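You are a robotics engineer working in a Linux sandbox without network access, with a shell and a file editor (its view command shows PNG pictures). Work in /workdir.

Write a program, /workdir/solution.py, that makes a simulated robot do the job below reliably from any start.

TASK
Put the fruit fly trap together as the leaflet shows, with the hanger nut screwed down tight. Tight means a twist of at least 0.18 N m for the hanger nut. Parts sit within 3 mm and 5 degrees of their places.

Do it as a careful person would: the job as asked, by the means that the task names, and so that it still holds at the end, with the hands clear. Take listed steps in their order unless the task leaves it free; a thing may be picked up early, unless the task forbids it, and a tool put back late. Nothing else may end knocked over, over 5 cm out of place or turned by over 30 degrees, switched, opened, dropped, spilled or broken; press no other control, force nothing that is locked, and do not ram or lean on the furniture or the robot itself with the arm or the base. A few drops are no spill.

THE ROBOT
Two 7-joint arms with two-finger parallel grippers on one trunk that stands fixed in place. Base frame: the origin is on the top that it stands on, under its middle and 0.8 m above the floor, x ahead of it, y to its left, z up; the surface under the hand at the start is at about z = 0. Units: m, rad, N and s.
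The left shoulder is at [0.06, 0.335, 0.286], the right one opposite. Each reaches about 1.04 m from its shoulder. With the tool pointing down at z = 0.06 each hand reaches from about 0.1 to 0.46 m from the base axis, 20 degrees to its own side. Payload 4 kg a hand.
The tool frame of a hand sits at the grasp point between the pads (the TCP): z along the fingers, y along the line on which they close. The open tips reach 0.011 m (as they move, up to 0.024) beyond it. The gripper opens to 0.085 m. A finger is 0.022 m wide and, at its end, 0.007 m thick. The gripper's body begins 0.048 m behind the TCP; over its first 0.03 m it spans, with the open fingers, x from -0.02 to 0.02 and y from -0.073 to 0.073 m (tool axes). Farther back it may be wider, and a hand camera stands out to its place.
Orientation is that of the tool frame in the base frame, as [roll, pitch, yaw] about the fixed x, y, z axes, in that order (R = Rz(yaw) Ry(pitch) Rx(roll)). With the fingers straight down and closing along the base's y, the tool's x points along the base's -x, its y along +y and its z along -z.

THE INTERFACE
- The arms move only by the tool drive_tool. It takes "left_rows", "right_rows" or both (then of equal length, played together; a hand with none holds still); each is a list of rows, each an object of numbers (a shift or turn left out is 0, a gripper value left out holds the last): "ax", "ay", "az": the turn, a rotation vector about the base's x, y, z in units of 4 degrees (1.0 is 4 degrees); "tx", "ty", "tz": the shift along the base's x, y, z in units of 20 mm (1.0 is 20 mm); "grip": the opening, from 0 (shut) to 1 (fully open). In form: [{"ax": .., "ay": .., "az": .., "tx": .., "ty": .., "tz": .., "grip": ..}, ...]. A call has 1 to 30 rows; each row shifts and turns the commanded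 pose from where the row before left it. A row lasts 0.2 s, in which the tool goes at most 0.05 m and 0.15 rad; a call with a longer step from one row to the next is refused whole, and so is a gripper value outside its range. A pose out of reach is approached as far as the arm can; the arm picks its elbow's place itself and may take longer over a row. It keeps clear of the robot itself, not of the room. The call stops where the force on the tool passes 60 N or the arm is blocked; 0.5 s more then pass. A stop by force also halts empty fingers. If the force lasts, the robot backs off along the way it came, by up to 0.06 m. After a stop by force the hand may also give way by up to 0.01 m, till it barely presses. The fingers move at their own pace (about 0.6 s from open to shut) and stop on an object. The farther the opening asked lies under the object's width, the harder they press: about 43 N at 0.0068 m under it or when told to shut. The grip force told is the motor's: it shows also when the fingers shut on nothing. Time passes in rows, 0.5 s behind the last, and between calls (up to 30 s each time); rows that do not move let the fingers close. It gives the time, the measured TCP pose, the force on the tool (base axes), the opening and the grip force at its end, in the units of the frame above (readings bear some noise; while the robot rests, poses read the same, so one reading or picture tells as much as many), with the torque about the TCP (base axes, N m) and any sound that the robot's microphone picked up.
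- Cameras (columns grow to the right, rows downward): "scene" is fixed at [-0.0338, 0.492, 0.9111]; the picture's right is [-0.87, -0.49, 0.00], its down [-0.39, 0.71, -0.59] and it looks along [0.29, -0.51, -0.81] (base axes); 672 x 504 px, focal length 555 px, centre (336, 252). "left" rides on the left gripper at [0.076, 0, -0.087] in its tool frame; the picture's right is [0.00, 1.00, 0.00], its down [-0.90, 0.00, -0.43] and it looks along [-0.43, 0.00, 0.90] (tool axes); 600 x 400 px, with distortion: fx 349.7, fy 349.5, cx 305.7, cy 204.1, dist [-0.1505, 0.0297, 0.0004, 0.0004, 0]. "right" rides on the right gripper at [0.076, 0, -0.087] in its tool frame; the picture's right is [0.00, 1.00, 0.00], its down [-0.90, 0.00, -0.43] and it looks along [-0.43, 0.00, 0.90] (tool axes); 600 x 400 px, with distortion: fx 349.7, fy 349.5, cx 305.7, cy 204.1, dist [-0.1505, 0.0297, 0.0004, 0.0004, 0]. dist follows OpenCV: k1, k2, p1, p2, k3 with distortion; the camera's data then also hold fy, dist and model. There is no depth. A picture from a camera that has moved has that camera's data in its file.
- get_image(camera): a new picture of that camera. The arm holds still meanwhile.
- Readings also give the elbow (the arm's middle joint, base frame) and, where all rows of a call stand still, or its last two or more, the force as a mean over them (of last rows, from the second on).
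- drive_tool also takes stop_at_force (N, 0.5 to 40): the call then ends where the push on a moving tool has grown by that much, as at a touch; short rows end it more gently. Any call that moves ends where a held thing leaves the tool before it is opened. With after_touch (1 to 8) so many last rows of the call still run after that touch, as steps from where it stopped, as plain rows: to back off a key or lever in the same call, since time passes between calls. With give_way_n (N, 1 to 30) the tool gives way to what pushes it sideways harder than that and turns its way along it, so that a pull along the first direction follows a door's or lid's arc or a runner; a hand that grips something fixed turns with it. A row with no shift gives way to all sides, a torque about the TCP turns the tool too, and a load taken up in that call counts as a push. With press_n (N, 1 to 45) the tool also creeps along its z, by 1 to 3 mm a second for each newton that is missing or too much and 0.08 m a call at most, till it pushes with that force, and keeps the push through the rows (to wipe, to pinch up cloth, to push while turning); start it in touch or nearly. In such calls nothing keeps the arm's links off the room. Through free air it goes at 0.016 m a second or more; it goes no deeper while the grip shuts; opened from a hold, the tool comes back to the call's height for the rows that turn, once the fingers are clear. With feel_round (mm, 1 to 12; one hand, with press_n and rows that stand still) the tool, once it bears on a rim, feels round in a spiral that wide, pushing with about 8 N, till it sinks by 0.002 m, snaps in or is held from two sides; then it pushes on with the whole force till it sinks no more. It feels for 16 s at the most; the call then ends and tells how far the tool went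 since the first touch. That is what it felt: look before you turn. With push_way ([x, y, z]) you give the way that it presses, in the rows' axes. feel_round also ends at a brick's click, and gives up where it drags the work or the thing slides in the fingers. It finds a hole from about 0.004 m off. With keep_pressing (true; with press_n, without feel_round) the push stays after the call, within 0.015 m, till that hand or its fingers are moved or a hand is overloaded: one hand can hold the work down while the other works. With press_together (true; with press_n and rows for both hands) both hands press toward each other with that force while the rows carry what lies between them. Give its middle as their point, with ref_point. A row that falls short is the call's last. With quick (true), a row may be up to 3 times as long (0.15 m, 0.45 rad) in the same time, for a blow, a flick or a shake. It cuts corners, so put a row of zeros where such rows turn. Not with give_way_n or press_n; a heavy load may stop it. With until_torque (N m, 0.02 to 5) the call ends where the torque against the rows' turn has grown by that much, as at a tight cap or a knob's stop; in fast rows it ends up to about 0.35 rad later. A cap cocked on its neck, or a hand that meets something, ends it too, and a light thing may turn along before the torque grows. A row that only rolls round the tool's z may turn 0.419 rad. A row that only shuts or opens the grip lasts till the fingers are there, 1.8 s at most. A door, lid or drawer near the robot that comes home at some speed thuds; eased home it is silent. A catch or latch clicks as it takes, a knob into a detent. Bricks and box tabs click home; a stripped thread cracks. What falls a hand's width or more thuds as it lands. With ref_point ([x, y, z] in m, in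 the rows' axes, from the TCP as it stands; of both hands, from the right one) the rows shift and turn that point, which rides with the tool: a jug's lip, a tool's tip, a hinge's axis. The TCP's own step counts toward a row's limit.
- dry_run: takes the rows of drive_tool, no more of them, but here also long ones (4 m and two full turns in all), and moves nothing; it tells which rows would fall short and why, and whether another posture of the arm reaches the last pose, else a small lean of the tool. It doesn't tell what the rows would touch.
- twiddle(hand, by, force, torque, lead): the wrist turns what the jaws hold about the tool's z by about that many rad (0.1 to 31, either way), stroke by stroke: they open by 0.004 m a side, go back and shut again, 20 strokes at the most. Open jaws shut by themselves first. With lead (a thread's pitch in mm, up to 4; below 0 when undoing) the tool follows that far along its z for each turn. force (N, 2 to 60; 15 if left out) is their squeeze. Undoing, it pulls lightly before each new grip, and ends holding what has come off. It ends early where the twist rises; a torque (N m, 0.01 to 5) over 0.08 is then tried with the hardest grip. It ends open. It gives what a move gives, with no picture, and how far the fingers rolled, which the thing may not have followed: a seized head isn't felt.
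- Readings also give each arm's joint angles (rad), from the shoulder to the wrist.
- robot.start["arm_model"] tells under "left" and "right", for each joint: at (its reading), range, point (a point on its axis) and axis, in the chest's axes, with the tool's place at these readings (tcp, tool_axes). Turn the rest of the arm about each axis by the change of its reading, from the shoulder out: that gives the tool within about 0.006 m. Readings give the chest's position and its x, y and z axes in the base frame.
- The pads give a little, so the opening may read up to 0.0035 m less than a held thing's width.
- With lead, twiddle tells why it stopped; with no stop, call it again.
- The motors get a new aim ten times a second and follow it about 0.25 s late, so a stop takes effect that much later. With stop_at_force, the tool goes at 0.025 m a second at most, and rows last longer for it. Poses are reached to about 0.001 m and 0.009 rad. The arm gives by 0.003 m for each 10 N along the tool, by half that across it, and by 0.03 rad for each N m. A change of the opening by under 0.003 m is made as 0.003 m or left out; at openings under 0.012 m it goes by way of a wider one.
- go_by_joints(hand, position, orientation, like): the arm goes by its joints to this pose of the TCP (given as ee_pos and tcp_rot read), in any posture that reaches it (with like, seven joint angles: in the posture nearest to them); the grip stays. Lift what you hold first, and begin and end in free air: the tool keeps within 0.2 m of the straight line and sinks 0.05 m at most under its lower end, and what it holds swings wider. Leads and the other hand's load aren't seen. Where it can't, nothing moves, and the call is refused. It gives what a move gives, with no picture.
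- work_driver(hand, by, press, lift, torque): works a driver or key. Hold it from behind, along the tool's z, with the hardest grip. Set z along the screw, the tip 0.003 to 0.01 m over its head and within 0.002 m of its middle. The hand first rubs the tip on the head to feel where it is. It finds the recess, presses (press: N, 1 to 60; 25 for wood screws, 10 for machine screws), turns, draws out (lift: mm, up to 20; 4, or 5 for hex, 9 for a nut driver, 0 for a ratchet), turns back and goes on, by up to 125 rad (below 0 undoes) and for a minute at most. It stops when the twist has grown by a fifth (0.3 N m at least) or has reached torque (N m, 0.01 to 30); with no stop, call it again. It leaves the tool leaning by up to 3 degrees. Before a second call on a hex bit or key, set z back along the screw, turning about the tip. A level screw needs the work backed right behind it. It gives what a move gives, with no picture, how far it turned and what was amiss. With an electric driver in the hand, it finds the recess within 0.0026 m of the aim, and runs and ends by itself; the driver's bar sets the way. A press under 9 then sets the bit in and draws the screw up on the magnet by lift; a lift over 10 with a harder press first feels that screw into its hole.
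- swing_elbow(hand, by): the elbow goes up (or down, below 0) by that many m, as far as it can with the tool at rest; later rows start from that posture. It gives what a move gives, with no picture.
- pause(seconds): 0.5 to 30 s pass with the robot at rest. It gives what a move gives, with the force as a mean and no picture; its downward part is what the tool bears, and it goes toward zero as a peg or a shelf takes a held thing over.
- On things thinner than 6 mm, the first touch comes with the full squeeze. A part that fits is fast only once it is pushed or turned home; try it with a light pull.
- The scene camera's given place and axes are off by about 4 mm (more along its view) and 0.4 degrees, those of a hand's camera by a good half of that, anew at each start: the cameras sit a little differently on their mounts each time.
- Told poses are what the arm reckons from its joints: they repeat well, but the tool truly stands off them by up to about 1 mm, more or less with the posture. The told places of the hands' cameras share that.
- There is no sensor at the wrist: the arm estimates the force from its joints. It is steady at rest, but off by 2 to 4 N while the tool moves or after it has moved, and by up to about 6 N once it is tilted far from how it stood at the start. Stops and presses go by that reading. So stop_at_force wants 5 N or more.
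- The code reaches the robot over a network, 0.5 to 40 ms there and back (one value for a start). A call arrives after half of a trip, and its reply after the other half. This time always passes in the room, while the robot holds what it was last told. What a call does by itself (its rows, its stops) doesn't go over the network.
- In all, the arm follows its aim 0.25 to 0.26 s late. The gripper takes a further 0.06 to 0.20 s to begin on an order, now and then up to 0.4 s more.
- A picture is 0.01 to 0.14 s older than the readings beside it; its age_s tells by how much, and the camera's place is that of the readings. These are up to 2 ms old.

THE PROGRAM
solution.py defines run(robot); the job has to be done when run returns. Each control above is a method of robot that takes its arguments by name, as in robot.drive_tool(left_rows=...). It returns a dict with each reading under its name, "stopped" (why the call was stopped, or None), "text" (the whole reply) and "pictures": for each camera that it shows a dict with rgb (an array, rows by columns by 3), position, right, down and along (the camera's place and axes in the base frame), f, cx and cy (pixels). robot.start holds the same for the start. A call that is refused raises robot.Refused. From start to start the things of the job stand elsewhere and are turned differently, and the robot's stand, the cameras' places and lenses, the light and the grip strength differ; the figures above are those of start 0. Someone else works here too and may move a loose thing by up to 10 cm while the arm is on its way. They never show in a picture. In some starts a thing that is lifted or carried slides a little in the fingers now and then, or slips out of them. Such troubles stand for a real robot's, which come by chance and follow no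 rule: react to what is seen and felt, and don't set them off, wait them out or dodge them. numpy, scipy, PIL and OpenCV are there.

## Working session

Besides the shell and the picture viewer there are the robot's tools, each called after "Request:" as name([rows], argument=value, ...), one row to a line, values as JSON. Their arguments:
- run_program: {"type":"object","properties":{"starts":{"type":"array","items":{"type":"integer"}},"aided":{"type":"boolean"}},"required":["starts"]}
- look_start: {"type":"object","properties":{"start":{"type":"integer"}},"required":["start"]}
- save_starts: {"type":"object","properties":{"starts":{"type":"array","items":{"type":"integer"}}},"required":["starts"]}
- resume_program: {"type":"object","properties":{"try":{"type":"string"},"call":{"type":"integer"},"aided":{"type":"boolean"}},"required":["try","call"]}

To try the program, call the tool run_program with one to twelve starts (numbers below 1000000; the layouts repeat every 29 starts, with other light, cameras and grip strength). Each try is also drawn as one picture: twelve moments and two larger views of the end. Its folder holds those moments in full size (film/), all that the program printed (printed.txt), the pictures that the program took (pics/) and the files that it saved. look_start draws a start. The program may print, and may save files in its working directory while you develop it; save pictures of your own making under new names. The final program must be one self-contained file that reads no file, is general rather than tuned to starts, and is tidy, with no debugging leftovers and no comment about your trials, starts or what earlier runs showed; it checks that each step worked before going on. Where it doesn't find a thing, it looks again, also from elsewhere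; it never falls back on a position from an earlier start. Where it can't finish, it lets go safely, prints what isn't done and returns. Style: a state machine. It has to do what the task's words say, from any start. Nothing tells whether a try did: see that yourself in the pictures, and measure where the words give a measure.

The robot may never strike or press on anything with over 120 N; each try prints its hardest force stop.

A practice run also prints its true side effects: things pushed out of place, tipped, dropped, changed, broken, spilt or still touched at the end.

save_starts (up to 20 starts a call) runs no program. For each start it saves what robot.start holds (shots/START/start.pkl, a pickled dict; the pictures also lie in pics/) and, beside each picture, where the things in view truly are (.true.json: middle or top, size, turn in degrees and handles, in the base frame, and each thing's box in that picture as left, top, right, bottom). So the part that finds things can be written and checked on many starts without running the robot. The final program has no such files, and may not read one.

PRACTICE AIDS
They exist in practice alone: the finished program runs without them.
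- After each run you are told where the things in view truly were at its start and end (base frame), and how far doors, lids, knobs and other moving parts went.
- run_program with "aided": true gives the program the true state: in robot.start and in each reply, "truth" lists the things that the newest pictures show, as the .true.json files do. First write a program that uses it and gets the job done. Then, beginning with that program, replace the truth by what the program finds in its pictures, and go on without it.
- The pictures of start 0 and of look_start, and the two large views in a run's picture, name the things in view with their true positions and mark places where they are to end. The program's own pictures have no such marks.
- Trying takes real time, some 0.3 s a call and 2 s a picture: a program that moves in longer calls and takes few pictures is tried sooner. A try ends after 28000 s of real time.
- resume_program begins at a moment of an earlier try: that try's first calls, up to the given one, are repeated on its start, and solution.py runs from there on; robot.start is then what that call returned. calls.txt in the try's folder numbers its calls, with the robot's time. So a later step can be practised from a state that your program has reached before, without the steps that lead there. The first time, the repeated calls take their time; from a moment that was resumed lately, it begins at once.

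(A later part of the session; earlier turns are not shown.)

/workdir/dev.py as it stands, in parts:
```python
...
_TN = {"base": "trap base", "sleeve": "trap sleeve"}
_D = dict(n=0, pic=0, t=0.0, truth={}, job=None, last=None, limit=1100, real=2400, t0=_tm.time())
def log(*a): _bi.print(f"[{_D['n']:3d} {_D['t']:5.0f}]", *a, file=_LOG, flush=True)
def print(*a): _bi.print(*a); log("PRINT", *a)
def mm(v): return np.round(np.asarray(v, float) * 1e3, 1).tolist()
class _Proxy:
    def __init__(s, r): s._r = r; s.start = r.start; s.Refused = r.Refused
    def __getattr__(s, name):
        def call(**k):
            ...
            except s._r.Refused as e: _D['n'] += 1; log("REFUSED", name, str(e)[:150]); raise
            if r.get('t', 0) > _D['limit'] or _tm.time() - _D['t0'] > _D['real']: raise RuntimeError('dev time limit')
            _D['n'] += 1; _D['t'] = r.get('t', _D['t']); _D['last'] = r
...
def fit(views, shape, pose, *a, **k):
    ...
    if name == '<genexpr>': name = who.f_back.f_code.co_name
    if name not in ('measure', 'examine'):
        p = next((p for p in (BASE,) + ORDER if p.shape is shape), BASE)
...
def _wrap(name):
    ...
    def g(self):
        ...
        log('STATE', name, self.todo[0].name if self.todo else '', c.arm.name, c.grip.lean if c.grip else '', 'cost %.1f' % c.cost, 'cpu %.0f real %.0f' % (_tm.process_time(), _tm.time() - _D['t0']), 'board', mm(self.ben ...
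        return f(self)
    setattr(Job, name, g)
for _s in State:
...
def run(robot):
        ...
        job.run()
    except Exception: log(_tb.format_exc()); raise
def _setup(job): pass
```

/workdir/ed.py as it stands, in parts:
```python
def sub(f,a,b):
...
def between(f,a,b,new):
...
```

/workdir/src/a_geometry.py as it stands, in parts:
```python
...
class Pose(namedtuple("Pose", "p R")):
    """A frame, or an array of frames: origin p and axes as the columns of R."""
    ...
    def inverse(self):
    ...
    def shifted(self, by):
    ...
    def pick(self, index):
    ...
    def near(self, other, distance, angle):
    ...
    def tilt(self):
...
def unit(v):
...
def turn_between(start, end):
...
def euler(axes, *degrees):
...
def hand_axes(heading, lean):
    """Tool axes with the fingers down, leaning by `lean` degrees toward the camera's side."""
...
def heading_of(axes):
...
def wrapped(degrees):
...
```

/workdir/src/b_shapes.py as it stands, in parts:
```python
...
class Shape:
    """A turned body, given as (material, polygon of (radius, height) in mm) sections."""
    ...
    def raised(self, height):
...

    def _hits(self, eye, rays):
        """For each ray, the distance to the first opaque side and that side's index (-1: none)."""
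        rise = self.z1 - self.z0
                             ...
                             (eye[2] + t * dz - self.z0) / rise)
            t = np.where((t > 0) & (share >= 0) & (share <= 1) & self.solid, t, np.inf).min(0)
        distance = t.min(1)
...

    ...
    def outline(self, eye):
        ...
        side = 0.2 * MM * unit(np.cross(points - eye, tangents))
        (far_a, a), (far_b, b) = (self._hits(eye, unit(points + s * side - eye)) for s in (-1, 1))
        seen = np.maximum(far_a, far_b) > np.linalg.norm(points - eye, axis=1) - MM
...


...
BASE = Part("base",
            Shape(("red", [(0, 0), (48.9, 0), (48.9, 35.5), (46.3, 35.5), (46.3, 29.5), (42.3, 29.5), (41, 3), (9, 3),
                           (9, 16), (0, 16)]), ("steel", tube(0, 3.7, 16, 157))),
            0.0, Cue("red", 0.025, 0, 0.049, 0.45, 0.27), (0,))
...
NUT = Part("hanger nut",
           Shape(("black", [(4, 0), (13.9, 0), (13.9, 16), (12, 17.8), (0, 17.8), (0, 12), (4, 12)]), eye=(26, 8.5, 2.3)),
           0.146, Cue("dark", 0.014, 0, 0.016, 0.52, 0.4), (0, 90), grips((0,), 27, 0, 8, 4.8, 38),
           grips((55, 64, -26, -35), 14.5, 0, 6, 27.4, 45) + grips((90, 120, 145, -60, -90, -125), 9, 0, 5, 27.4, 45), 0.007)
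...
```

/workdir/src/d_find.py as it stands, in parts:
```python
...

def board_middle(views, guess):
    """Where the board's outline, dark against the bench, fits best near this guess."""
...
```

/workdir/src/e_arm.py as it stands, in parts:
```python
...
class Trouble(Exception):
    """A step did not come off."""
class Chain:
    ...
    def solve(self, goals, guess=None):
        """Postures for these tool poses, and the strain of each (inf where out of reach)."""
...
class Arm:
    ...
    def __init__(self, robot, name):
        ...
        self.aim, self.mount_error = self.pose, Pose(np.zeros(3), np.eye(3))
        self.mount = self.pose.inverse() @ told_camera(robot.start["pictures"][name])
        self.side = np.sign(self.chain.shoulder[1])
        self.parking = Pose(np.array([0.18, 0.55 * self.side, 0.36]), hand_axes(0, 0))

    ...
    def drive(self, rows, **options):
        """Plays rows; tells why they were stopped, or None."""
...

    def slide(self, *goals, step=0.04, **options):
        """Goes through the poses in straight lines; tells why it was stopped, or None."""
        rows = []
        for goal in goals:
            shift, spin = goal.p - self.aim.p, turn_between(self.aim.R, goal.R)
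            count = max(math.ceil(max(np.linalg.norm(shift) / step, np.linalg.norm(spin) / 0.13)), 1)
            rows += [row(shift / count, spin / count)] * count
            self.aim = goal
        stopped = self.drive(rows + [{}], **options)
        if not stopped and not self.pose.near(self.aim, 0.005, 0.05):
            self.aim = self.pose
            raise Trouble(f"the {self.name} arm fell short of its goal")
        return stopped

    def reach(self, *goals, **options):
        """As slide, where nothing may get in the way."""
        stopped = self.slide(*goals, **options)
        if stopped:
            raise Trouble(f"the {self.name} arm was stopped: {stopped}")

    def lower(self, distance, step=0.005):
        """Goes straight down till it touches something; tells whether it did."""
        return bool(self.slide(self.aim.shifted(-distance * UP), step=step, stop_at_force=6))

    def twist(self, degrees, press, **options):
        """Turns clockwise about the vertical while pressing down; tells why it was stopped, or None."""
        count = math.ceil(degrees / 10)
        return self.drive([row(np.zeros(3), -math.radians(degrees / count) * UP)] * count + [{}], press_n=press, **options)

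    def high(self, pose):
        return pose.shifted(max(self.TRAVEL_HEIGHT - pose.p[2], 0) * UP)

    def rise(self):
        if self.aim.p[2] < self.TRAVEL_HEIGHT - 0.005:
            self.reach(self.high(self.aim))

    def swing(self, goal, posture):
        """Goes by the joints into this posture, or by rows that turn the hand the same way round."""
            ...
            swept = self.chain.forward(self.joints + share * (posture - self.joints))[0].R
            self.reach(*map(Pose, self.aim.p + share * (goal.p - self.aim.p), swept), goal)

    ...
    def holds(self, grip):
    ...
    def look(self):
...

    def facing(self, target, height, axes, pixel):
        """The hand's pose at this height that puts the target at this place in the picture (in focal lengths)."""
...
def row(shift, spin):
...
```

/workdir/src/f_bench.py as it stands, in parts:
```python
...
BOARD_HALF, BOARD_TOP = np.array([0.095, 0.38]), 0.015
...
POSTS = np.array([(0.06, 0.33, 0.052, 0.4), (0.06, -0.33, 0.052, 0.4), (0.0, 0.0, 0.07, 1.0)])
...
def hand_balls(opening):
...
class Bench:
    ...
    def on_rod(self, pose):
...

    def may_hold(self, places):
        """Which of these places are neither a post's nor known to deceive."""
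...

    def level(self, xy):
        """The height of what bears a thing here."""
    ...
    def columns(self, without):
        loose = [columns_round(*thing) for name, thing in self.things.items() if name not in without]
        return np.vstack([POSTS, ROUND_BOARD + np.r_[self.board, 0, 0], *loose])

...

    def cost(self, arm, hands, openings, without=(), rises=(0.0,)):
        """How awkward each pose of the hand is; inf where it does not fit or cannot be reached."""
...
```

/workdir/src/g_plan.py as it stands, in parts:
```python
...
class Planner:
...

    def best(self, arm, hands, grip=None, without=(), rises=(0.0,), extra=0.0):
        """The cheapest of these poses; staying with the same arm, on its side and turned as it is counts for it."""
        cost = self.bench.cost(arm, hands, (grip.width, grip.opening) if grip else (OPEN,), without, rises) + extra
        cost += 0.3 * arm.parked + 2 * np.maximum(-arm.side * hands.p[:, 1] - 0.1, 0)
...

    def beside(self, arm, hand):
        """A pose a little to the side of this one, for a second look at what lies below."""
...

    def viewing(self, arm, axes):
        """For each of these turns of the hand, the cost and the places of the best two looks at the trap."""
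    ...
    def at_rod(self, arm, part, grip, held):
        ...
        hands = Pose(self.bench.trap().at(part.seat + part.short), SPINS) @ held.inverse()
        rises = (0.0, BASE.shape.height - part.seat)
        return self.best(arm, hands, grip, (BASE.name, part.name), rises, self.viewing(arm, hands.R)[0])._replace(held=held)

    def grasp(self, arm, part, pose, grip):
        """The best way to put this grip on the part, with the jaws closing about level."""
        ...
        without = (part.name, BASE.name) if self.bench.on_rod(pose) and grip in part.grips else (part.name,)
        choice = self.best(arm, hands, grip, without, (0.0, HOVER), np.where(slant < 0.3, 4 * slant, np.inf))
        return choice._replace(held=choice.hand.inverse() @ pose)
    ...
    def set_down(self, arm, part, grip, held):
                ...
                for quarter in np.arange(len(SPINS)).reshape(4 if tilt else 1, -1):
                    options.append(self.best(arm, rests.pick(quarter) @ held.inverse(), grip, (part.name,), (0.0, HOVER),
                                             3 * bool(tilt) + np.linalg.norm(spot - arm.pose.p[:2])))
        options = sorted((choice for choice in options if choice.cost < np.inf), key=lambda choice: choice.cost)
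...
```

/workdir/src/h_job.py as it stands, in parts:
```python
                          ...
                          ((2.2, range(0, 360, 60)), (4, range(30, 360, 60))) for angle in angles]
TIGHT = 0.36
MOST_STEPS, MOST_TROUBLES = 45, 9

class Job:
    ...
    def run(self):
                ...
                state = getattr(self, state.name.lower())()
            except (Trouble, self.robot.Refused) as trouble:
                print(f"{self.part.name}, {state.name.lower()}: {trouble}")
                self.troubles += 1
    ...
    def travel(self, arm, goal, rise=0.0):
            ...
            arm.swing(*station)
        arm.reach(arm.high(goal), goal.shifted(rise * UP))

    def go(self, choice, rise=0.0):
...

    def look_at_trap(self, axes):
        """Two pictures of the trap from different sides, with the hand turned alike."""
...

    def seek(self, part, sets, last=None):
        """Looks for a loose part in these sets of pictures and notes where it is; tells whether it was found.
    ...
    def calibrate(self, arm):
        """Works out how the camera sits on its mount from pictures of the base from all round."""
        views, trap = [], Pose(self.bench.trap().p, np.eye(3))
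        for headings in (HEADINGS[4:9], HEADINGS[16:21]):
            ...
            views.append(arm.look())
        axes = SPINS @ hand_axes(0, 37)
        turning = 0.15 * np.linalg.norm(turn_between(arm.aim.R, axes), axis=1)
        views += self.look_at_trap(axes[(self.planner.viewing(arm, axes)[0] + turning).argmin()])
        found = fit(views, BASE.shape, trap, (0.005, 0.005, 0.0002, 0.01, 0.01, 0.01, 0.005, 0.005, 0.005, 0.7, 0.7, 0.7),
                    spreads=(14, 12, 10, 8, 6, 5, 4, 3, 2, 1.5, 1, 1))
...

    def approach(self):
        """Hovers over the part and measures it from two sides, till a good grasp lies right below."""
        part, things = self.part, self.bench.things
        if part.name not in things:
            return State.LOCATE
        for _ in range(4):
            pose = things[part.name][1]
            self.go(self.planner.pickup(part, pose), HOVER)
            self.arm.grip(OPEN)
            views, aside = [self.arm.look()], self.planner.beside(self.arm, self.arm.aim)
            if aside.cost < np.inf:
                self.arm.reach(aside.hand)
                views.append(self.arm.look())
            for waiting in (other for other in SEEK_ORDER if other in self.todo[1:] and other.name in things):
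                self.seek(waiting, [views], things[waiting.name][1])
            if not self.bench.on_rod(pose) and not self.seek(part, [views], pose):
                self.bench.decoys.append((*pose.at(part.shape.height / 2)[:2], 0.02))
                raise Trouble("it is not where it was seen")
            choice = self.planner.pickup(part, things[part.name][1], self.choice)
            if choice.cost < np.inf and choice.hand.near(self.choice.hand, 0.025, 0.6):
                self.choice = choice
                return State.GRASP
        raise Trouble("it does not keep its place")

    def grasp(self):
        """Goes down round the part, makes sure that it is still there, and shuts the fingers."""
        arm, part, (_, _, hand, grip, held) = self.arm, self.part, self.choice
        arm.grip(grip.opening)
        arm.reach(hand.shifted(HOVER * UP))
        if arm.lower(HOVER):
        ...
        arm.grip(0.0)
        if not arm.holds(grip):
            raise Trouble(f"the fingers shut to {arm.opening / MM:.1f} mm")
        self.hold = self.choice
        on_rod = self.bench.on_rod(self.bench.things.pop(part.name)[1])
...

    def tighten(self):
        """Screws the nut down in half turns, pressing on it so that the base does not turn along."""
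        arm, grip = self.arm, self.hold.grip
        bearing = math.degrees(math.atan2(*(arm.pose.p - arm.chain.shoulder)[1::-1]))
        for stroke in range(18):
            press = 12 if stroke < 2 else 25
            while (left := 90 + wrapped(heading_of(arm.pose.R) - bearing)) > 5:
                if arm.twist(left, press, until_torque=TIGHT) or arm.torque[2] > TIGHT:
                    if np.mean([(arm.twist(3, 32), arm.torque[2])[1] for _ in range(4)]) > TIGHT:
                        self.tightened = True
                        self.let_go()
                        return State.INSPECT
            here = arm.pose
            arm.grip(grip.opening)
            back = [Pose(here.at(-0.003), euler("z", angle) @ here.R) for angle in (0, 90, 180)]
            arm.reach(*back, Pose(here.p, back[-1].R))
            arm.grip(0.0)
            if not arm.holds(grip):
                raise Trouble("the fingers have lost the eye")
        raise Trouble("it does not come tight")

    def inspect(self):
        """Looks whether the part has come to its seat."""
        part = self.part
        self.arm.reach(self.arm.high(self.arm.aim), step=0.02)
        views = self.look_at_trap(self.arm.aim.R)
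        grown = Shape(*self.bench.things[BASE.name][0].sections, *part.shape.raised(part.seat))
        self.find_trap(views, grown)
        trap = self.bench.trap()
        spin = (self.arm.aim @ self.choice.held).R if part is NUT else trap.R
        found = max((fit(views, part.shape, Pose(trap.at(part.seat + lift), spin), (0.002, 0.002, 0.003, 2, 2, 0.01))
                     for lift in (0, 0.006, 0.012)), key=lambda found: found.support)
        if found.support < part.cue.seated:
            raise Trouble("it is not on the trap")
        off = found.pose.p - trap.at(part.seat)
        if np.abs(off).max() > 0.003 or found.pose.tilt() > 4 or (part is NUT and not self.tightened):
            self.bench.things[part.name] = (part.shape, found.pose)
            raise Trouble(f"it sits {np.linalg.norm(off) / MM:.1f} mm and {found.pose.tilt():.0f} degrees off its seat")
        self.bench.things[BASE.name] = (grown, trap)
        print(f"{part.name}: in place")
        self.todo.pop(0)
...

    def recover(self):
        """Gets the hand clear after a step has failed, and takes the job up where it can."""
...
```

View /workdir/v/a.png

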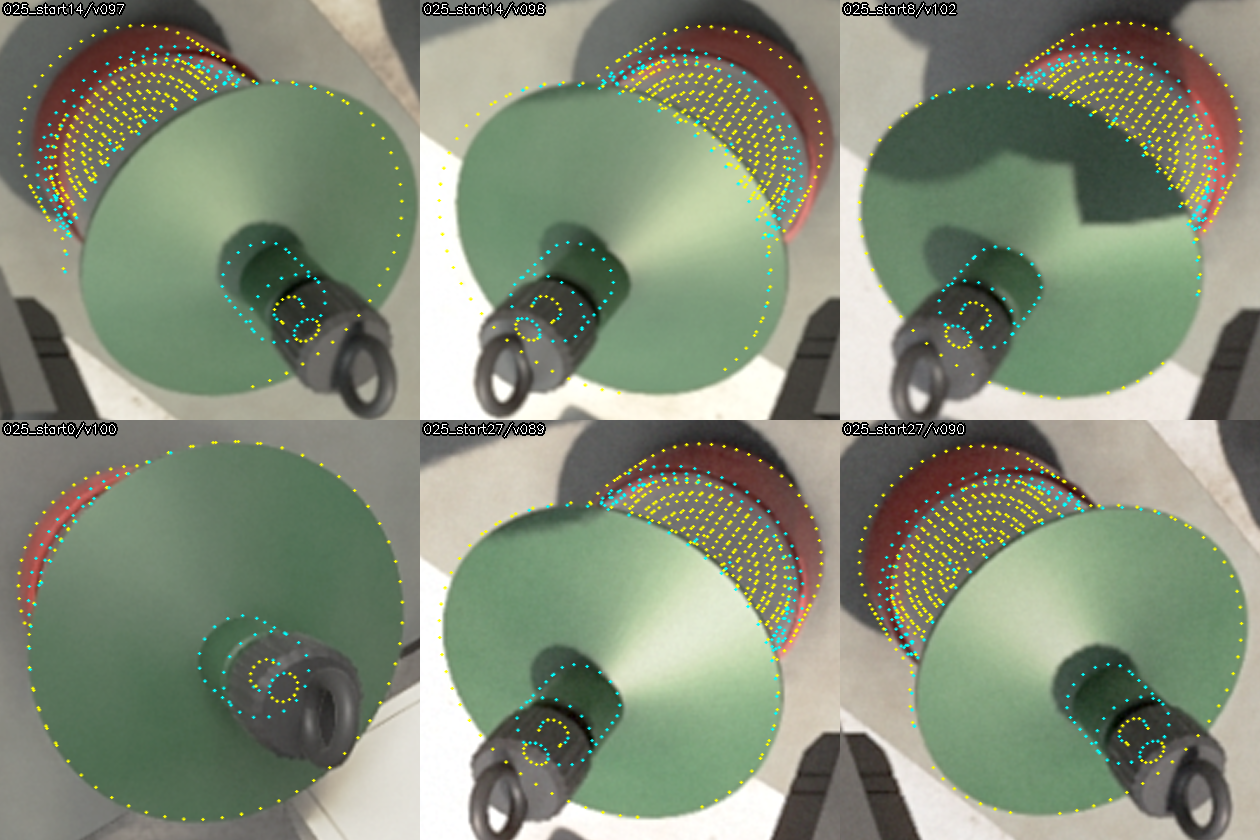

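```bash
cd /workdir && cat > e1.py <<'EOF'
from ed import *
# --- shapes: the milky sleeve hides other parts' edges
sub('src/b_shapes.py','''    def _hits(self, eye, rays):
        """For each ray, the distance to the first opaque side and that side's index (-1: none)."""''',
'''    def _hits(self, eye, rays, piercing=False):
        """For each ray, the distance to the first side and that side's index (-1: none); piercing rays pass clear sides."""''')
sub('src/b_shapes.py','(share <= 1) & self.solid, t, np.inf).min(0)','(share <= 1) & (self.solid | ~np.c_[piercing]), t, np.inf).min(0)')
sub('src/b_shapes.py','self._hits(eye, unit(points + s * side - eye)) for s','self._hits(eye, unit(points + s * side - eye), clear) for s')
# --- arm
between('src/e_arm.py','    def slide(self','    def twist(self','''    def slide(self, *goals, step=0.04, **options):
        """Goes through the poses in straight lines, as far as it gets; tells why it was stopped, or None."""
        rows = []
        for goal in goals:
            shift, spin = goal.p - self.aim.p, turn_between(self.aim.R, goal.R)
            count = max(math.ceil(max(np.linalg.norm(shift) / step, np.linalg.norm(spin) / 0.13)), 1)
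            rows += [row(shift / count, spin / count)] * count
            self.aim = goal
        stopped = self.drive(rows + [{}], **options)
        if not self.pose.near(self.aim, 0.003, 0.03):
            self.aim = self.pose
        return stopped

    def head_for(self, *goals, **options):
        """As slide, where nothing may get in the way."""
        stopped = self.slide(*goals, **options)
        if stopped:
            raise Trouble(f"the {self.name} arm was stopped: {stopped}")

    def reach(self, *goals, **options):
        """As head_for, where it has to get all the way."""
        self.head_for(*goals, **options)
        self._confirm(goals[-1])

    def _confirm(self, goal):
        if not self.pose.near(goal, 0.005, 0.05):
            raise Trouble(f"the {self.name} arm fell short of its goal")

    def lower(self, distance, step=0.005):
        """Goes straight down till it touches something; tells whether it did."""
        goal = self.aim.shifted(-distance * UP)
        touched = bool(self.slide(goal, step=step, stop_at_force=6))
        if not touched:
            self._confirm(goal)
        return touched

''')
sub('src/e_arm.py','''        return pose.shifted(max(self.TRAVEL_HEIGHT - pose.p[2], 0) * UP)''','''        return pose.shifted(np.maximum(self.TRAVEL_HEIGHT - pose.p[..., 2:], 0) * UP)''')
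sub('src/e_arm.py','''            self.reach(self.high(self.aim))''','''            self.head_for(self.high(self.aim), step=0.025)''')
sub('src/e_arm.py','''            self.reach(*map(Pose,''','''            self.head_for(*map(Pose,''')
sub('src/e_arm.py','np.array([0.18, 0.55 * self.side, 0.36])','np.array([0.1, 0.74 * self.side, 0.38])')
sub('src/e_arm.py','''        self.mount = self.pose.inverse() @ told_camera(robot.start["pictures"][name])
''','''        self.picture = robot.start["pictures"][name]
        self.mount = self.pose.inverse() @ told_camera(self.picture)
''')
sub('src/e_arm.py','''    def facing(self''','''    def would_see(self, hand, points):
        """The share of these points that the camera would show with the open hand in this pose."""
        return Sight(self.picture, hand @ self.mount, hand, OPEN).shows(points).mean()

    def facing(self''')
# --- bench
between('src/f_bench.py','    def may_hold','    def level','''    def fixtures(self):
        return np.vstack([POSTS, ROUND_BOARD + np.r_[self.board, 0, 0]])

    def may_hold(self, places):
        """Which of these places are neither taken by a fixture nor known to deceive."""
        barred = np.vstack([self.fixtures()[:, :3] + (0, 0, 0.015), *self.decoys])
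        return (np.linalg.norm(places[:, None, :2] - barred[:, :2], axis=-1) > barred[:, 2]).all(1)

''')
sub('src/f_bench.py','np.vstack([POSTS, ROUND_BOARD + np.r_[self.board, 0, 0], *loose])','np.vstack([self.fixtures(), *loose])')
between('src/f_bench.py','    def cost(self',None,'''    def cost(self, arm, hands, openings, without=()):
        """How awkward each pose of the hand is; inf where it does not fit, or cannot be reached from above."""
        balls = np.unique(np.vstack([hand_balls(opening) for opening in openings]), axis=0)
        centres = hands.place(balls[:, :3])
        room = self.room(centres, balls[:, 3], without)
        fits = (room > 0.002) & (self.headroom(centres, balls[:, 3]) > 0.001)
        cost = np.where(fits, 60 * np.maximum(0.025 - room, 0), np.inf)
        if fits.any():
            low, joints = hands.pick(fits), None
            rise = arm.high(low).p - low.p
            shares = {0.0: 0.5, 0.4: 0.3, 1.0: 0.2} if rise.max() > 0.01 else {0.0: 1.0}
            for share, weight in shares.items():
                joints, strain = arm.chain.solve(low.shifted(share * rise), joints)
                cost[fits] += weight * strain
        return cost


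''')
# --- planner
sub('src/g_plan.py','def best(self, arm, hands, grip=None, without=(), rises=(0.0,), extra=0.0)','def best(self, arm, hands, grip=None, without=(), extra=0.0)')
sub('src/g_plan.py','(OPEN,), without, rises) + extra','(OPEN,), without) + extra')
sub('src/g_plan.py','''        rises = (0.0, BASE.shape.height - part.seat)
''','')
sub('src/g_plan.py','part.name), rises, self.viewing','part.name), self.viewing')
sub('src/g_plan.py','without, (0.0, HOVER), np.where','without, np.where')
sub('src/g_plan.py','(part.name,), (0.0, HOVER),\n','(part.name,),\n')
between('src/g_plan.py','    def beside(self','    def viewing','''    def close_ups(self, arm, hover, points):
        """Up to two poses round this one, well apart, from which the camera has all the points in view."""
        shifts = np.vstack([np.zeros(3), 0.05 * SPINS[::3, :, 0] + 0.02 * UP, 0.09 * SPINS[::3, :, 0] + 0.03 * UP])
        hands = Pose(hover.p + shifts, np.array([hover.R] * len(shifts)))
        cost = self.bench.cost(arm, hands, (OPEN,)) + 10 * np.linalg.norm(shifts, axis=1)
        cost += [10 * (1 - arm.would_see(hand, points)) for hand in map(Pose, *hands)]
        first = cost.argmin()
        second = np.where(np.linalg.norm(shifts - shifts[first], axis=1) > 0.045, cost, np.inf)
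        return [hands.pick(costs.argmin()) for costs in (cost, second) if costs.min() < np.inf]

''')
# --- job
sub('src/h_job.py','''            except (Trouble, self.robot.Refused) as trouble:
                print(f"{self.part.name}''','''            except Exception as trouble:  # whatever has gone wrong, the hand must be got clear
                print(f"{self.part.name}''')
sub('src/h_job.py','''        arm.reach(arm.high(goal), goal.shifted(rise * UP))
''','''        arm.head_for(arm.high(goal))
        if goal.p[2] + rise < arm.TRAVEL_HEIGHT - 0.002:
            arm.confirm(arm.high(goal))
            arm.reach(goal.shifted(rise * UP))
''')
s=open('src/e_arm.py').read().replace('_confirm','confirm'); open('src/e_arm.py','w').write(s)
between('src/h_job.py','    def look_at_trap','    def seek(','''    def look_round(self, spot):
        """Two pictures of a spot from different sides, so that the arm's shadow does not lie on it in both."""
        views, headings = [], HEADINGS
        for _ in range(2):
            choice = self.planner.vantage(self.arm, np.r_[spot, BOARD_TOP], self.arm.TRAVEL_HEIGHT, -10, headings)
            if choice.cost < np.inf:
                self.go(choice)
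                views.append(self.arm.look())
                headings = HEADINGS[np.abs(wrapped(HEADINGS - heading_of(choice.hand.R))) > 80]
        return views

    def look_at_trap(self, axes):
        """Two pictures of the trap from different sides, with the hand turned alike, and like this if it can be."""
        arm, options = self.arm, SPINS @ axes
        costs, places = self.planner.viewing(arm, options)
        best = (costs + np.abs(wrapped(HEADINGS)) / 20).argmin()
        if costs[best] == np.inf:
            raise Trouble("the camera has no room to look at the trap")
        views = []
        arm.rise()
        for place in sorted(places[best], key=lambda place: np.linalg.norm(place - arm.aim.p)):
            hand = Pose(place, options[best])
            if arm.aim.near(hand, 0.35, 0.2):
                arm.head_for(hand)
            else:
                self.travel(arm, hand)
            views.append(arm.look())
        return views

''')
sub('src/h_job.py','views, trap = [], Pose(self.bench.trap().p, np.eye(3))','views, trap = [], Pose(np.r_[self.bench.trap().p[:2], BOARD_TOP], np.eye(3))')
between('src/h_job.py','''        axes = SPINS @ hand_axes(0, 37)''','        found = fit(views, BASE.shape, trap','''        views += self.look_at_trap(hand_axes(heading_of(arm.aim.R), 37))
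''')
between('src/h_job.py','    def approach','    def grasp','''    def approach(self):
        """Hovers over the part and measures it from two sides, till the grasp stays the same."""
        part, things = self.part, self.bench.things
        if part.name not in things:
            return State.LOCATE
        for _ in range(4):
            pose = things[part.name][1]
            planned = self.planner.pickup(part, pose)
            self.go(planned, HOVER)
            self.arm.grip(OPEN)
            views = []
            for hand in self.planner.close_ups(self.arm, self.arm.aim, pose.place(part.shape.ring_points)):
                self.arm.head_for(hand)
                views.append(self.arm.look())
            for waiting in (other for other in SEEK_ORDER if other in self.todo[1:] and other.name in things):
                self.seek(waiting, [views], things[waiting.name][1])
            middle = pose.at(part.shape.height / 2)[:2]
            if not (self.bench.on_rod(pose) or self.seek(part, [views], pose) or self.seek(part, [self.look_round(middle)], pose)):
                self.bench.decoys.append((*middle, 0.02))
                raise Trouble("it is not where it was seen")
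            choice = self.planner.pickup(part, things[part.name][1], planned)
            if choice.cost < np.inf and choice.hand.near(planned.hand, 0.025, 0.6):
                if not self.arm.aim.near(choice.hand.shifted(HOVER * UP), 0.12, 0.6):
                    self.go(choice, HOVER)
                self.choice = choice
                return State.GRASP
        raise Trouble("it does not keep its place")

''')
sub('src/h_job.py','''        if not arm.holds(grip):
            raise Trouble(f"the fingers shut to''','''        if not arm.holds(grip):
            self.bench.decoys += [(*(hand @ held).at(part.shape.height / 2)[:2], 0.02)] * (arm.opening < 0.002)
            raise Trouble(f"the fingers shut to''')
between('src/h_job.py','    def tighten','    def recover','''    def tighten(self):
        """Screws the nut down in half turns, pressing on it so that the base does not turn along."""
        arm, grip, axis = self.arm, self.hold.grip, None
        bearing = math.degrees(math.atan2(*(arm.pose.p - arm.chain.shoulder)[1::-1]))
        loose = [0.05]
        for stroke in range(MOST_STROKES):
            limit = np.median(loose) + TIGHT
            while (left := 90 + wrapped(heading_of(arm.pose.R) - bearing)) > 5:
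                if arm.twist(left, 12 if stroke < 3 else 25, until_torque=TIGHT) or arm.torque[2] > limit:
                    if np.mean([(arm.twist(3, 32), arm.torque[2])[1] for _ in range(4)]) > limit:
                        self.tightened = True
                        self.let_go()
                        return State.INSPECT
            loose.append(arm.torque[2])
            if axis is None:
                axis = arm.pose.p + arm.pose.R[:, 0] * self.hold.held.at(NUT.shape.height / 2)[0]
            place, heading = np.r_[axis[:2], arm.pose.p[2]], heading_of(arm.pose.R)
            arm.grip(grip.opening)
            arm.head_for(arm.aim.shifted(0.02 * UP))
            arm.reach(*(Pose(place + 0.004 * UP, hand_axes(heading + angle, 0)) for angle in (90, 180)),
                      Pose(place, hand_axes(heading + 180, 0)))
            arm.grip(0.0)
            if not arm.holds(grip):
                raise Trouble("the fingers have lost the eye")
        raise Trouble("it does not come tight")

    def inspect(self):
        """Looks whether the part has come to its seat."""
        part = self.part
        self.arm.rise()
        views = self.look_at_trap(hand_axes(heading_of(self.arm.aim.R), 25))
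        grown = Shape(*self.bench.things[BASE.name][0].sections, *part.shape.raised(part.seat))
        self.find_trap(views, grown)
        trap = self.bench.trap()
        found = on_the_rod(views, part, trap)
        if found.support < part.cue.seated:
            raise Trouble("it is not on the trap")
        off = found.pose.p - trap.at(part.seat)
        if np.abs(off).max() > 0.003 or found.pose.tilt() > 4 or (part is NUT and not self.tightened):
            self.bench.things[part.name] = (part.shape, found.pose)
            raise Trouble(f"it sits {np.linalg.norm(off) / MM:.1f} mm and {found.pose.tilt():.0f} degrees off its seat")
        self.bench.things[BASE.name] = (grown, trap)
        print(f"{part.name}: in place")
        self.todo.pop(0)
        self.steps = self.troubles = 0
        self.planner.failures.clear()
        self.bench.decoys.clear()
        return State.APPROACH if self.todo else State.DONE

''')
sub('src/h_job.py','TIGHT = 0.36\nMOST_STEPS, MOST_TROUBLES = 45, 9','TIGHT = 0.34\nMOST_STEPS, MOST_TROUBLES, MOST_STROKES = 45, 9, 18')
sub('src/d_find.py','def board_middle','''def on_the_rod(views, part, trap):
    """The best account of the part on its seat or stuck above it, the seat given the benefit of the doubt."""
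    spins = range(0, 180, 30) if part.shape.eye else (0,)
    slack = (0.002, 0.002, 0.003, 2, 2, 15 if part.shape.eye else 0.01)
    fits = [fit(views, part.shape, Pose(trap.at(part.seat + lift), euler("z", spin)), slack)
            for lift in (0, 0.006, 0.012) for spin in spins]
    return max(fits, key=lambda found: found.support * (1.15 if abs(found.pose.p - trap.at(part.seat))[2] < 0.003 else 1))


def board_middle''')
s=open('dev.py').read()
s=s.replace("raise RuntimeError('dev time limit')","raise _Limit('dev time limit')").replace("class _Proxy:","class _Limit(BaseException): pass\nclass _Proxy:")
s=s.replace("        return f(self)\n","        try: return f(self)\n        except (Trouble, self.robot.Refused): raise\n        except Exception: log('BUG', _tb.format_exc()); raise\n")
s=s.replace("    except Exception: log(_tb.format_exc()); raise\ndef _setup","    except _Limit: log('LIMIT'); _bi.print('DEV LIMIT')\n    except Exception: log(_tb.format_exc()); raise\ndef _setup")
s=s.replace("limit=1100, real=2400","limit=1500, real=3600").replace("if name not in ('measure', 'examine'):","if name == '<listcomp>': name = who.f_back.f_code.co_name\n    if name not in ('measure', 'examine') and not (name == 'on_the_rod' and r.support < 0.4):")
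open('dev.py','w').write(s)
EOF
python e1.py && sh build.sh && cat mock.py | head -120
```

```text
"""dev: kinematic stand-in for the robot; tests the state machine's logic. usage: mock.py start [event...]"""
import sys,os,importlib.util,types
from t8 import *
COL={'red':(200,60,55),'green':(70,130,80),'yellow':(210,180,40),'purple':(140,70,160),'black':(50,50,50),'steel':(190,190,190),'grid':(55,55,55),'clear':(0,0,0),'ground':(0,0,0)}
COLS=np.array([COL[m] for m in MATERIALS],float)
def cloud(sh):
    P=[]
    for r0,z0,r1,z1 in zip(sh.r0,sh.z0,sh.r1,sh.z1):
        s=np.linspace(0,1,int(np.hypot(r1-r0,z1-z0)/.001)+2)[:,None]; a=np.linspace(0,2*np.pi,120); r=r0+s*(r1-r0)
        P.append(np.stack([r*np.cos(a),r*np.sin(a),z0+s*(z1-z0)+0*a],-1).reshape(-1,3))
    if sh.eye:
        a,b=np.meshgrid(np.linspace(0,6.28,60),np.linspace(0,6.28,12)); r=.0085+.0023*np.cos(b)
        P.append(np.stack([r*np.cos(a),.0023*np.sin(b),.026+r*np.sin(a)],-1).reshape(-1,3))
    return np.vstack(P)
CL={p.name:cloud(p.shape) for p in ORDER}; BY={p.name:p for p in (BASE,)+ORDER}; TN={'base':'trap base','sleeve':'trap sleeve'}
class Refused(Exception): pass
class Mock:
    Refused=Refused
    def __init__(s,n,events):
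        s.rng=np.random.default_rng(n); s.arms,s.b,_=world(n%29,s.rng); s.start=pickle.load(open(f'shots/{n%29}/start.pkl','rb')); s.events=events
        s.P={k:v[1] for k,v in s.b.things.items()}
        for p,xy in ((NUT,(.03,.35)),(RING,(-.08,-.33)),(HOLDER,(.045,-.343)),(STRAINER,(0,-.25)),(SHIELD,(.01,.263))):
            if p.name not in s.P: s.P[p.name]=resting(p.shape,euler('ZYZ',40,90*(p is NUT),20),s.b.board+xy,.015)
        s.A={a.name:a for a in s.arms}; s.op={h:.085 for h in s.A}; s.held={}; s.t=0; s.on=set(); s.turns=0; s.tz=0; s.count={}
        s.err={h:Pose(s.rng.normal(size=3)*.0022,turn(s.rng.normal(size=3)*.004)) for h in s.A}
        l=s.start['pictures']['left']; s.rays={}
    def reply(s,stopped=None,**k):
        r=dict(t=s.t,stopped=stopped,text='',**k)
        for h,a in s.A.items(): r.update({h+'_ee_pos':a.pose.p.round(4).tolist(),h+'_tcp_rot':Rotation.from_matrix(a.pose.R).as_euler('xyz').tolist(),h+'_joint angles':a.joints.tolist(),h+'_opening':round(s.op[h],4),h+'_contact_force':[0,0,0],h+'_torque':[0,0,round(s.tz+s.rng.normal()*.08,2)]})
        return r
    def fire(s,kind,name):
        k=f'{kind}:{name.split()[-1]}'; s.count[k]=s.count.get(k,0)+1; return f'{k}:{s.count[k]}' in s.events
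    def drop(s,name,tilt=0):
        p=BY[name]; c=s.P[name].p+np.r_[s.rng.normal(size=2)*.01,0]; s.P[name]=resting(p.shape,euler('ZYZ',30,tilt,0),c,s.b.level(c)); print('** dropped',name,c.round(3))
    def free(s,h,pose):
        if h not in s.held: return True
        name,rel=s.held[h]; p=BY[name]; q=pose@rel; B=s.P['base']; e=np.linalg.norm((q.p-B.p)[:2]); z=q.p[2]-B.p[2]; seat=p.seat+(max(.007-s.turns/360*.00125,0) if p is NUT else 0)
        if z>.157: s.on.discard(name)
        elif p is SLEEVE and e<.03:
            if z<(seat if e<.0018 else .0355): return False
            if z<.035: s.on.add(name)
        elif name in s.on: return z>=seat-1e-4
        elif e<.0015: s.on.add(name); print('** threaded',name,'e %.2f'%(e*1e3))
        elif e<p.shape.radius: print('** miss',name,'e %.2f'%(e*1e3)); return False
        return q.place(p.shape.ring_points)[:,2].min()>s.b.level(q.p)-3e-4
    def put(s,h,pose):
        a=s.A[h]; old=a.pose; a.pose=pose
        if h in s.held:
            name,rel=s.held[h]; s.P[name]=pose@rel
            if name==NUT.name and name in s.on: s.turns+=wrapped(heading_of(old.R)-heading_of(pose.R))
    def drive_tool(s,left_rows=None,right_rows=None,**o):
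        h='left' if left_rows else 'right'; rows=left_rows or right_rows; a=s.A[h]; assert 1<=len(rows)<=30; s.t+=.5; s.tz=0
        for r in rows:
            d=np.array([r.get(k,0) for k in ('tx','ty','tz')])*.02; w=np.radians([r.get(k,0)*4 for k in ('ax','ay','az')])
            assert np.linalg.norm(d)<=.0501 and (np.linalg.norm(w)<=.1501 or (abs(unit(w)@a.pose.R[:,2])>.999 and not d.any())),r
            s.t+=max(.2,np.linalg.norm(d)/.025*('stop_at_force' in o)); n=int(np.linalg.norm(d)/.0004)+1 if d[2]<0 else 1
            for i in range(n):
                q=Pose(a.pose.p+d/n,turn(w/n)@a.pose.R)
                if d[2]<0 and not s.free(h,q): return s.reply('stopped: force'+('' if 'stop_at_force' in o else ' 60 N!!'))
                if d[2]>0: s.free(h,q)
                s.put(h,q)
            if w.any(): a.joints=a.chain.solve(stacked([a.pose]),a.joints[None])[0][0]
            if 'press_n' in o:
                while s.free(h,a.pose.shifted(-1e-4*UP)) and h in s.held: s.put(h,a.pose.shifted(-1e-4*UP))
                s.tz=min(max(s.turns-2016,0)*.011,.022*o['press_n'])
                if s.tz>o.get('until_torque',9): return s.reply('stopped: torque')
            if 'grip' in r: s.grip(h,r['grip']*.085); s.t+=.5
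            if h in s.held and d[2]>0:
                name=s.held[h][0]
                if s.fire('slip',name): del s.held[h]; s.op[h]=0; s.drop(name,90*(BY[name] in (NUT,RING))); return s.reply('stopped: left the tool')
                if s.fire('slide',name): s.held[h]=(name,Pose(np.array([.002,0,.003]),euler('y',5))@s.held[h][1]); print('** slid')
        j,st=a.chain.solve(stacked([a.pose]),a.joints[None]); a.joints=j[0]
        if st[0]==np.inf: print('** unreachable by rows',h,a.pose.p.round(3),a.joints.round(2))
        if 'stop_at_force' in o and h not in s.held:
            name=min(CL,key=lambda k:np.linalg.norm(s.P[k].p-a.pose.p))
            if s.fire('late',name): s.shove(name)
        return s.reply()
    def shove(s,name):
        s.b.things={k:(BY[k].shape,v) for k,v in s.P.items()}
        for i in range(999):
            d=np.r_[euler('z',s.rng.uniform(0,360))[:2,0]*s.rng.uniform(.04,.1),0]; c=s.P[name].p+d
            if (abs(c[:2]-s.b.board)<BOARD_HALF-.03).all() and s.b.room(c[None],BY[name].shape.radius,(name,*s.on))>.01: break
        for k in [name]+list(s.on)*(name=='base'): s.P[k]=s.P[k].shifted(d)
        if name!='base': s.P[name]=resting(BY[name].shape,s.P[name].R,s.P[name].at(BY[name].shape.height/2),.015)
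        print('** moved',name,d.round(3))
    def grip(s,h,w):
        a=s.A[h]
        if h in s.held and w>s.op[h]:
            name,_=s.held.pop(h); p=BY[name]; B=s.P['base']
            if name in s.on: s.P[name]=Pose(B.at(p.seat+(max(.007-s.turns/360*.00125,0) if p is NUT else 0)),euler('z',math.degrees(math.atan2(s.P[name].R[1,0],s.P[name].R[0,0]))))
            elif s.P[name].place(p.shape.ring_points)[:,2].min()>.019: s.drop(name)
        elif w<s.op[h]:
            for name,c in CL.items():
                q=(a.pose.inverse()@s.P[name]).place(c); tip=fingertip(.02); q=q[(abs(q[:,0])<.011)&(q[:,2]<tip)&(q[:,2]>tip-.037)&(abs(q[:,1])<s.op[h]/2+.002)]
                if len(q) and np.ptp(q[:,1])>w:
                    w=np.ptp(q[:,1]); rel=(a.pose.inverse()@s.P[name]).shifted(np.array([0,-(q[:,1].min()+q[:,1].max())/2,0])); s.held[h]=(name,rel); s.P[name]=a.pose@rel; break
        s.op[h]=w
    def go_by_joints(s,hand,position,orientation,like):
        a=s.A[hand]; q=Pose(np.array(position),Rotation.from_euler('xyz',orientation).as_matrix()); j,st=a.chain.solve(stacked([q]),np.array([like]))
        if st[0]==np.inf: raise Refused('out of reach')
        T=a.chain.forward(a.joints+np.linspace(0,1,15)[:,None]*(j[0]-a.joints))[0]; balls=hand_balls(.085); room=s.b.room(T.place(balls[:,:3]),balls[:,3],tuple(CL)).min()
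        if room<.005 or T.p[:,2].min()<.245: print('** swing',hand,'room %.3f low %.3f'%(room,T.p[:,2].min()),a.joints.round(1),j[0].round(1))
        s.t+=.5+np.abs(j[0]-a.joints).max()/.35; a.joints=j[0]; s.put(hand,q)
        name=min(s.P,key=lambda k:np.linalg.norm((s.P[k].p-q.p)[:2]) if k not in s.on and k!=s.held.get(hand,[0])[0] else 9)
        if s.fire('move',name): s.shove(name)
        return s.reply()
    def get_image(s,camera):
        a=s.A[camera]; p=dict(s.start['pictures'][camera]); told=a.pose@a.mount; cam=told@s.err[camera]; v=Sight(p,cam,a.pose,.085)
        if camera not in s.rays:
            g=np.stack(np.meshgrid(np.arange(600.),np.arange(400.)),-1).reshape(-1,1,2); K=np.array([[v.focal[0],0,v.centre[0]],[0,v.focal[1],v.centre[1]],[0,0,1]])
            s.rays[camera]=unit(np.c_[cv2.undistortPoints(g,K,v.lens).reshape(-1,2),np.ones(len(g))]).reshape(400,600,3)
        rays=s.rays[camera]@cam.R.T; depth=np.full((400,600),9.); g=cam.p+rays*((.015-cam.p[2])/np.minimum(rays[...,2:],-.01))
        im=np.where(s.b.level(g)[...,None]>0,np.array([140.,140,130]),np.array([230.,225,215]))
        for name,pose in s.P.items():
            sh=BY[name].shape; w=pose.place(sh.ring_points)
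            if (((w-cam.p)@cam.R)[:,2]<.02).any(): continue
            px=v.project(w); lo=np.clip(px.min(0)-3,0,(600,400)).astype(int); hi=np.clip(px.max(0)+3,0,(600,400)).astype(int); box=np.s_[lo[1]:hi[1],lo[0]:hi[0]]
            if (hi-lo).min()<1 or name=='sleeve': continue
            R=rays[box].reshape(-1,3)@pose.R; dd,ii=map(np.concatenate,zip(*[sh._hits((cam.p-pose.p)@pose.R,c) for c in np.array_split(R,len(R)//8000+1)])); dd=dd.reshape(depth[box].shape); ii=ii.reshape(dd.shape)
            m=dd<depth[box]; depth[box][m]=dd[m]; im[box][m]=COLS[sh.material[ii[m]]]*(.65+.35*np.abs(np.cos(sh.slope[ii[m]])))[:,None]
```

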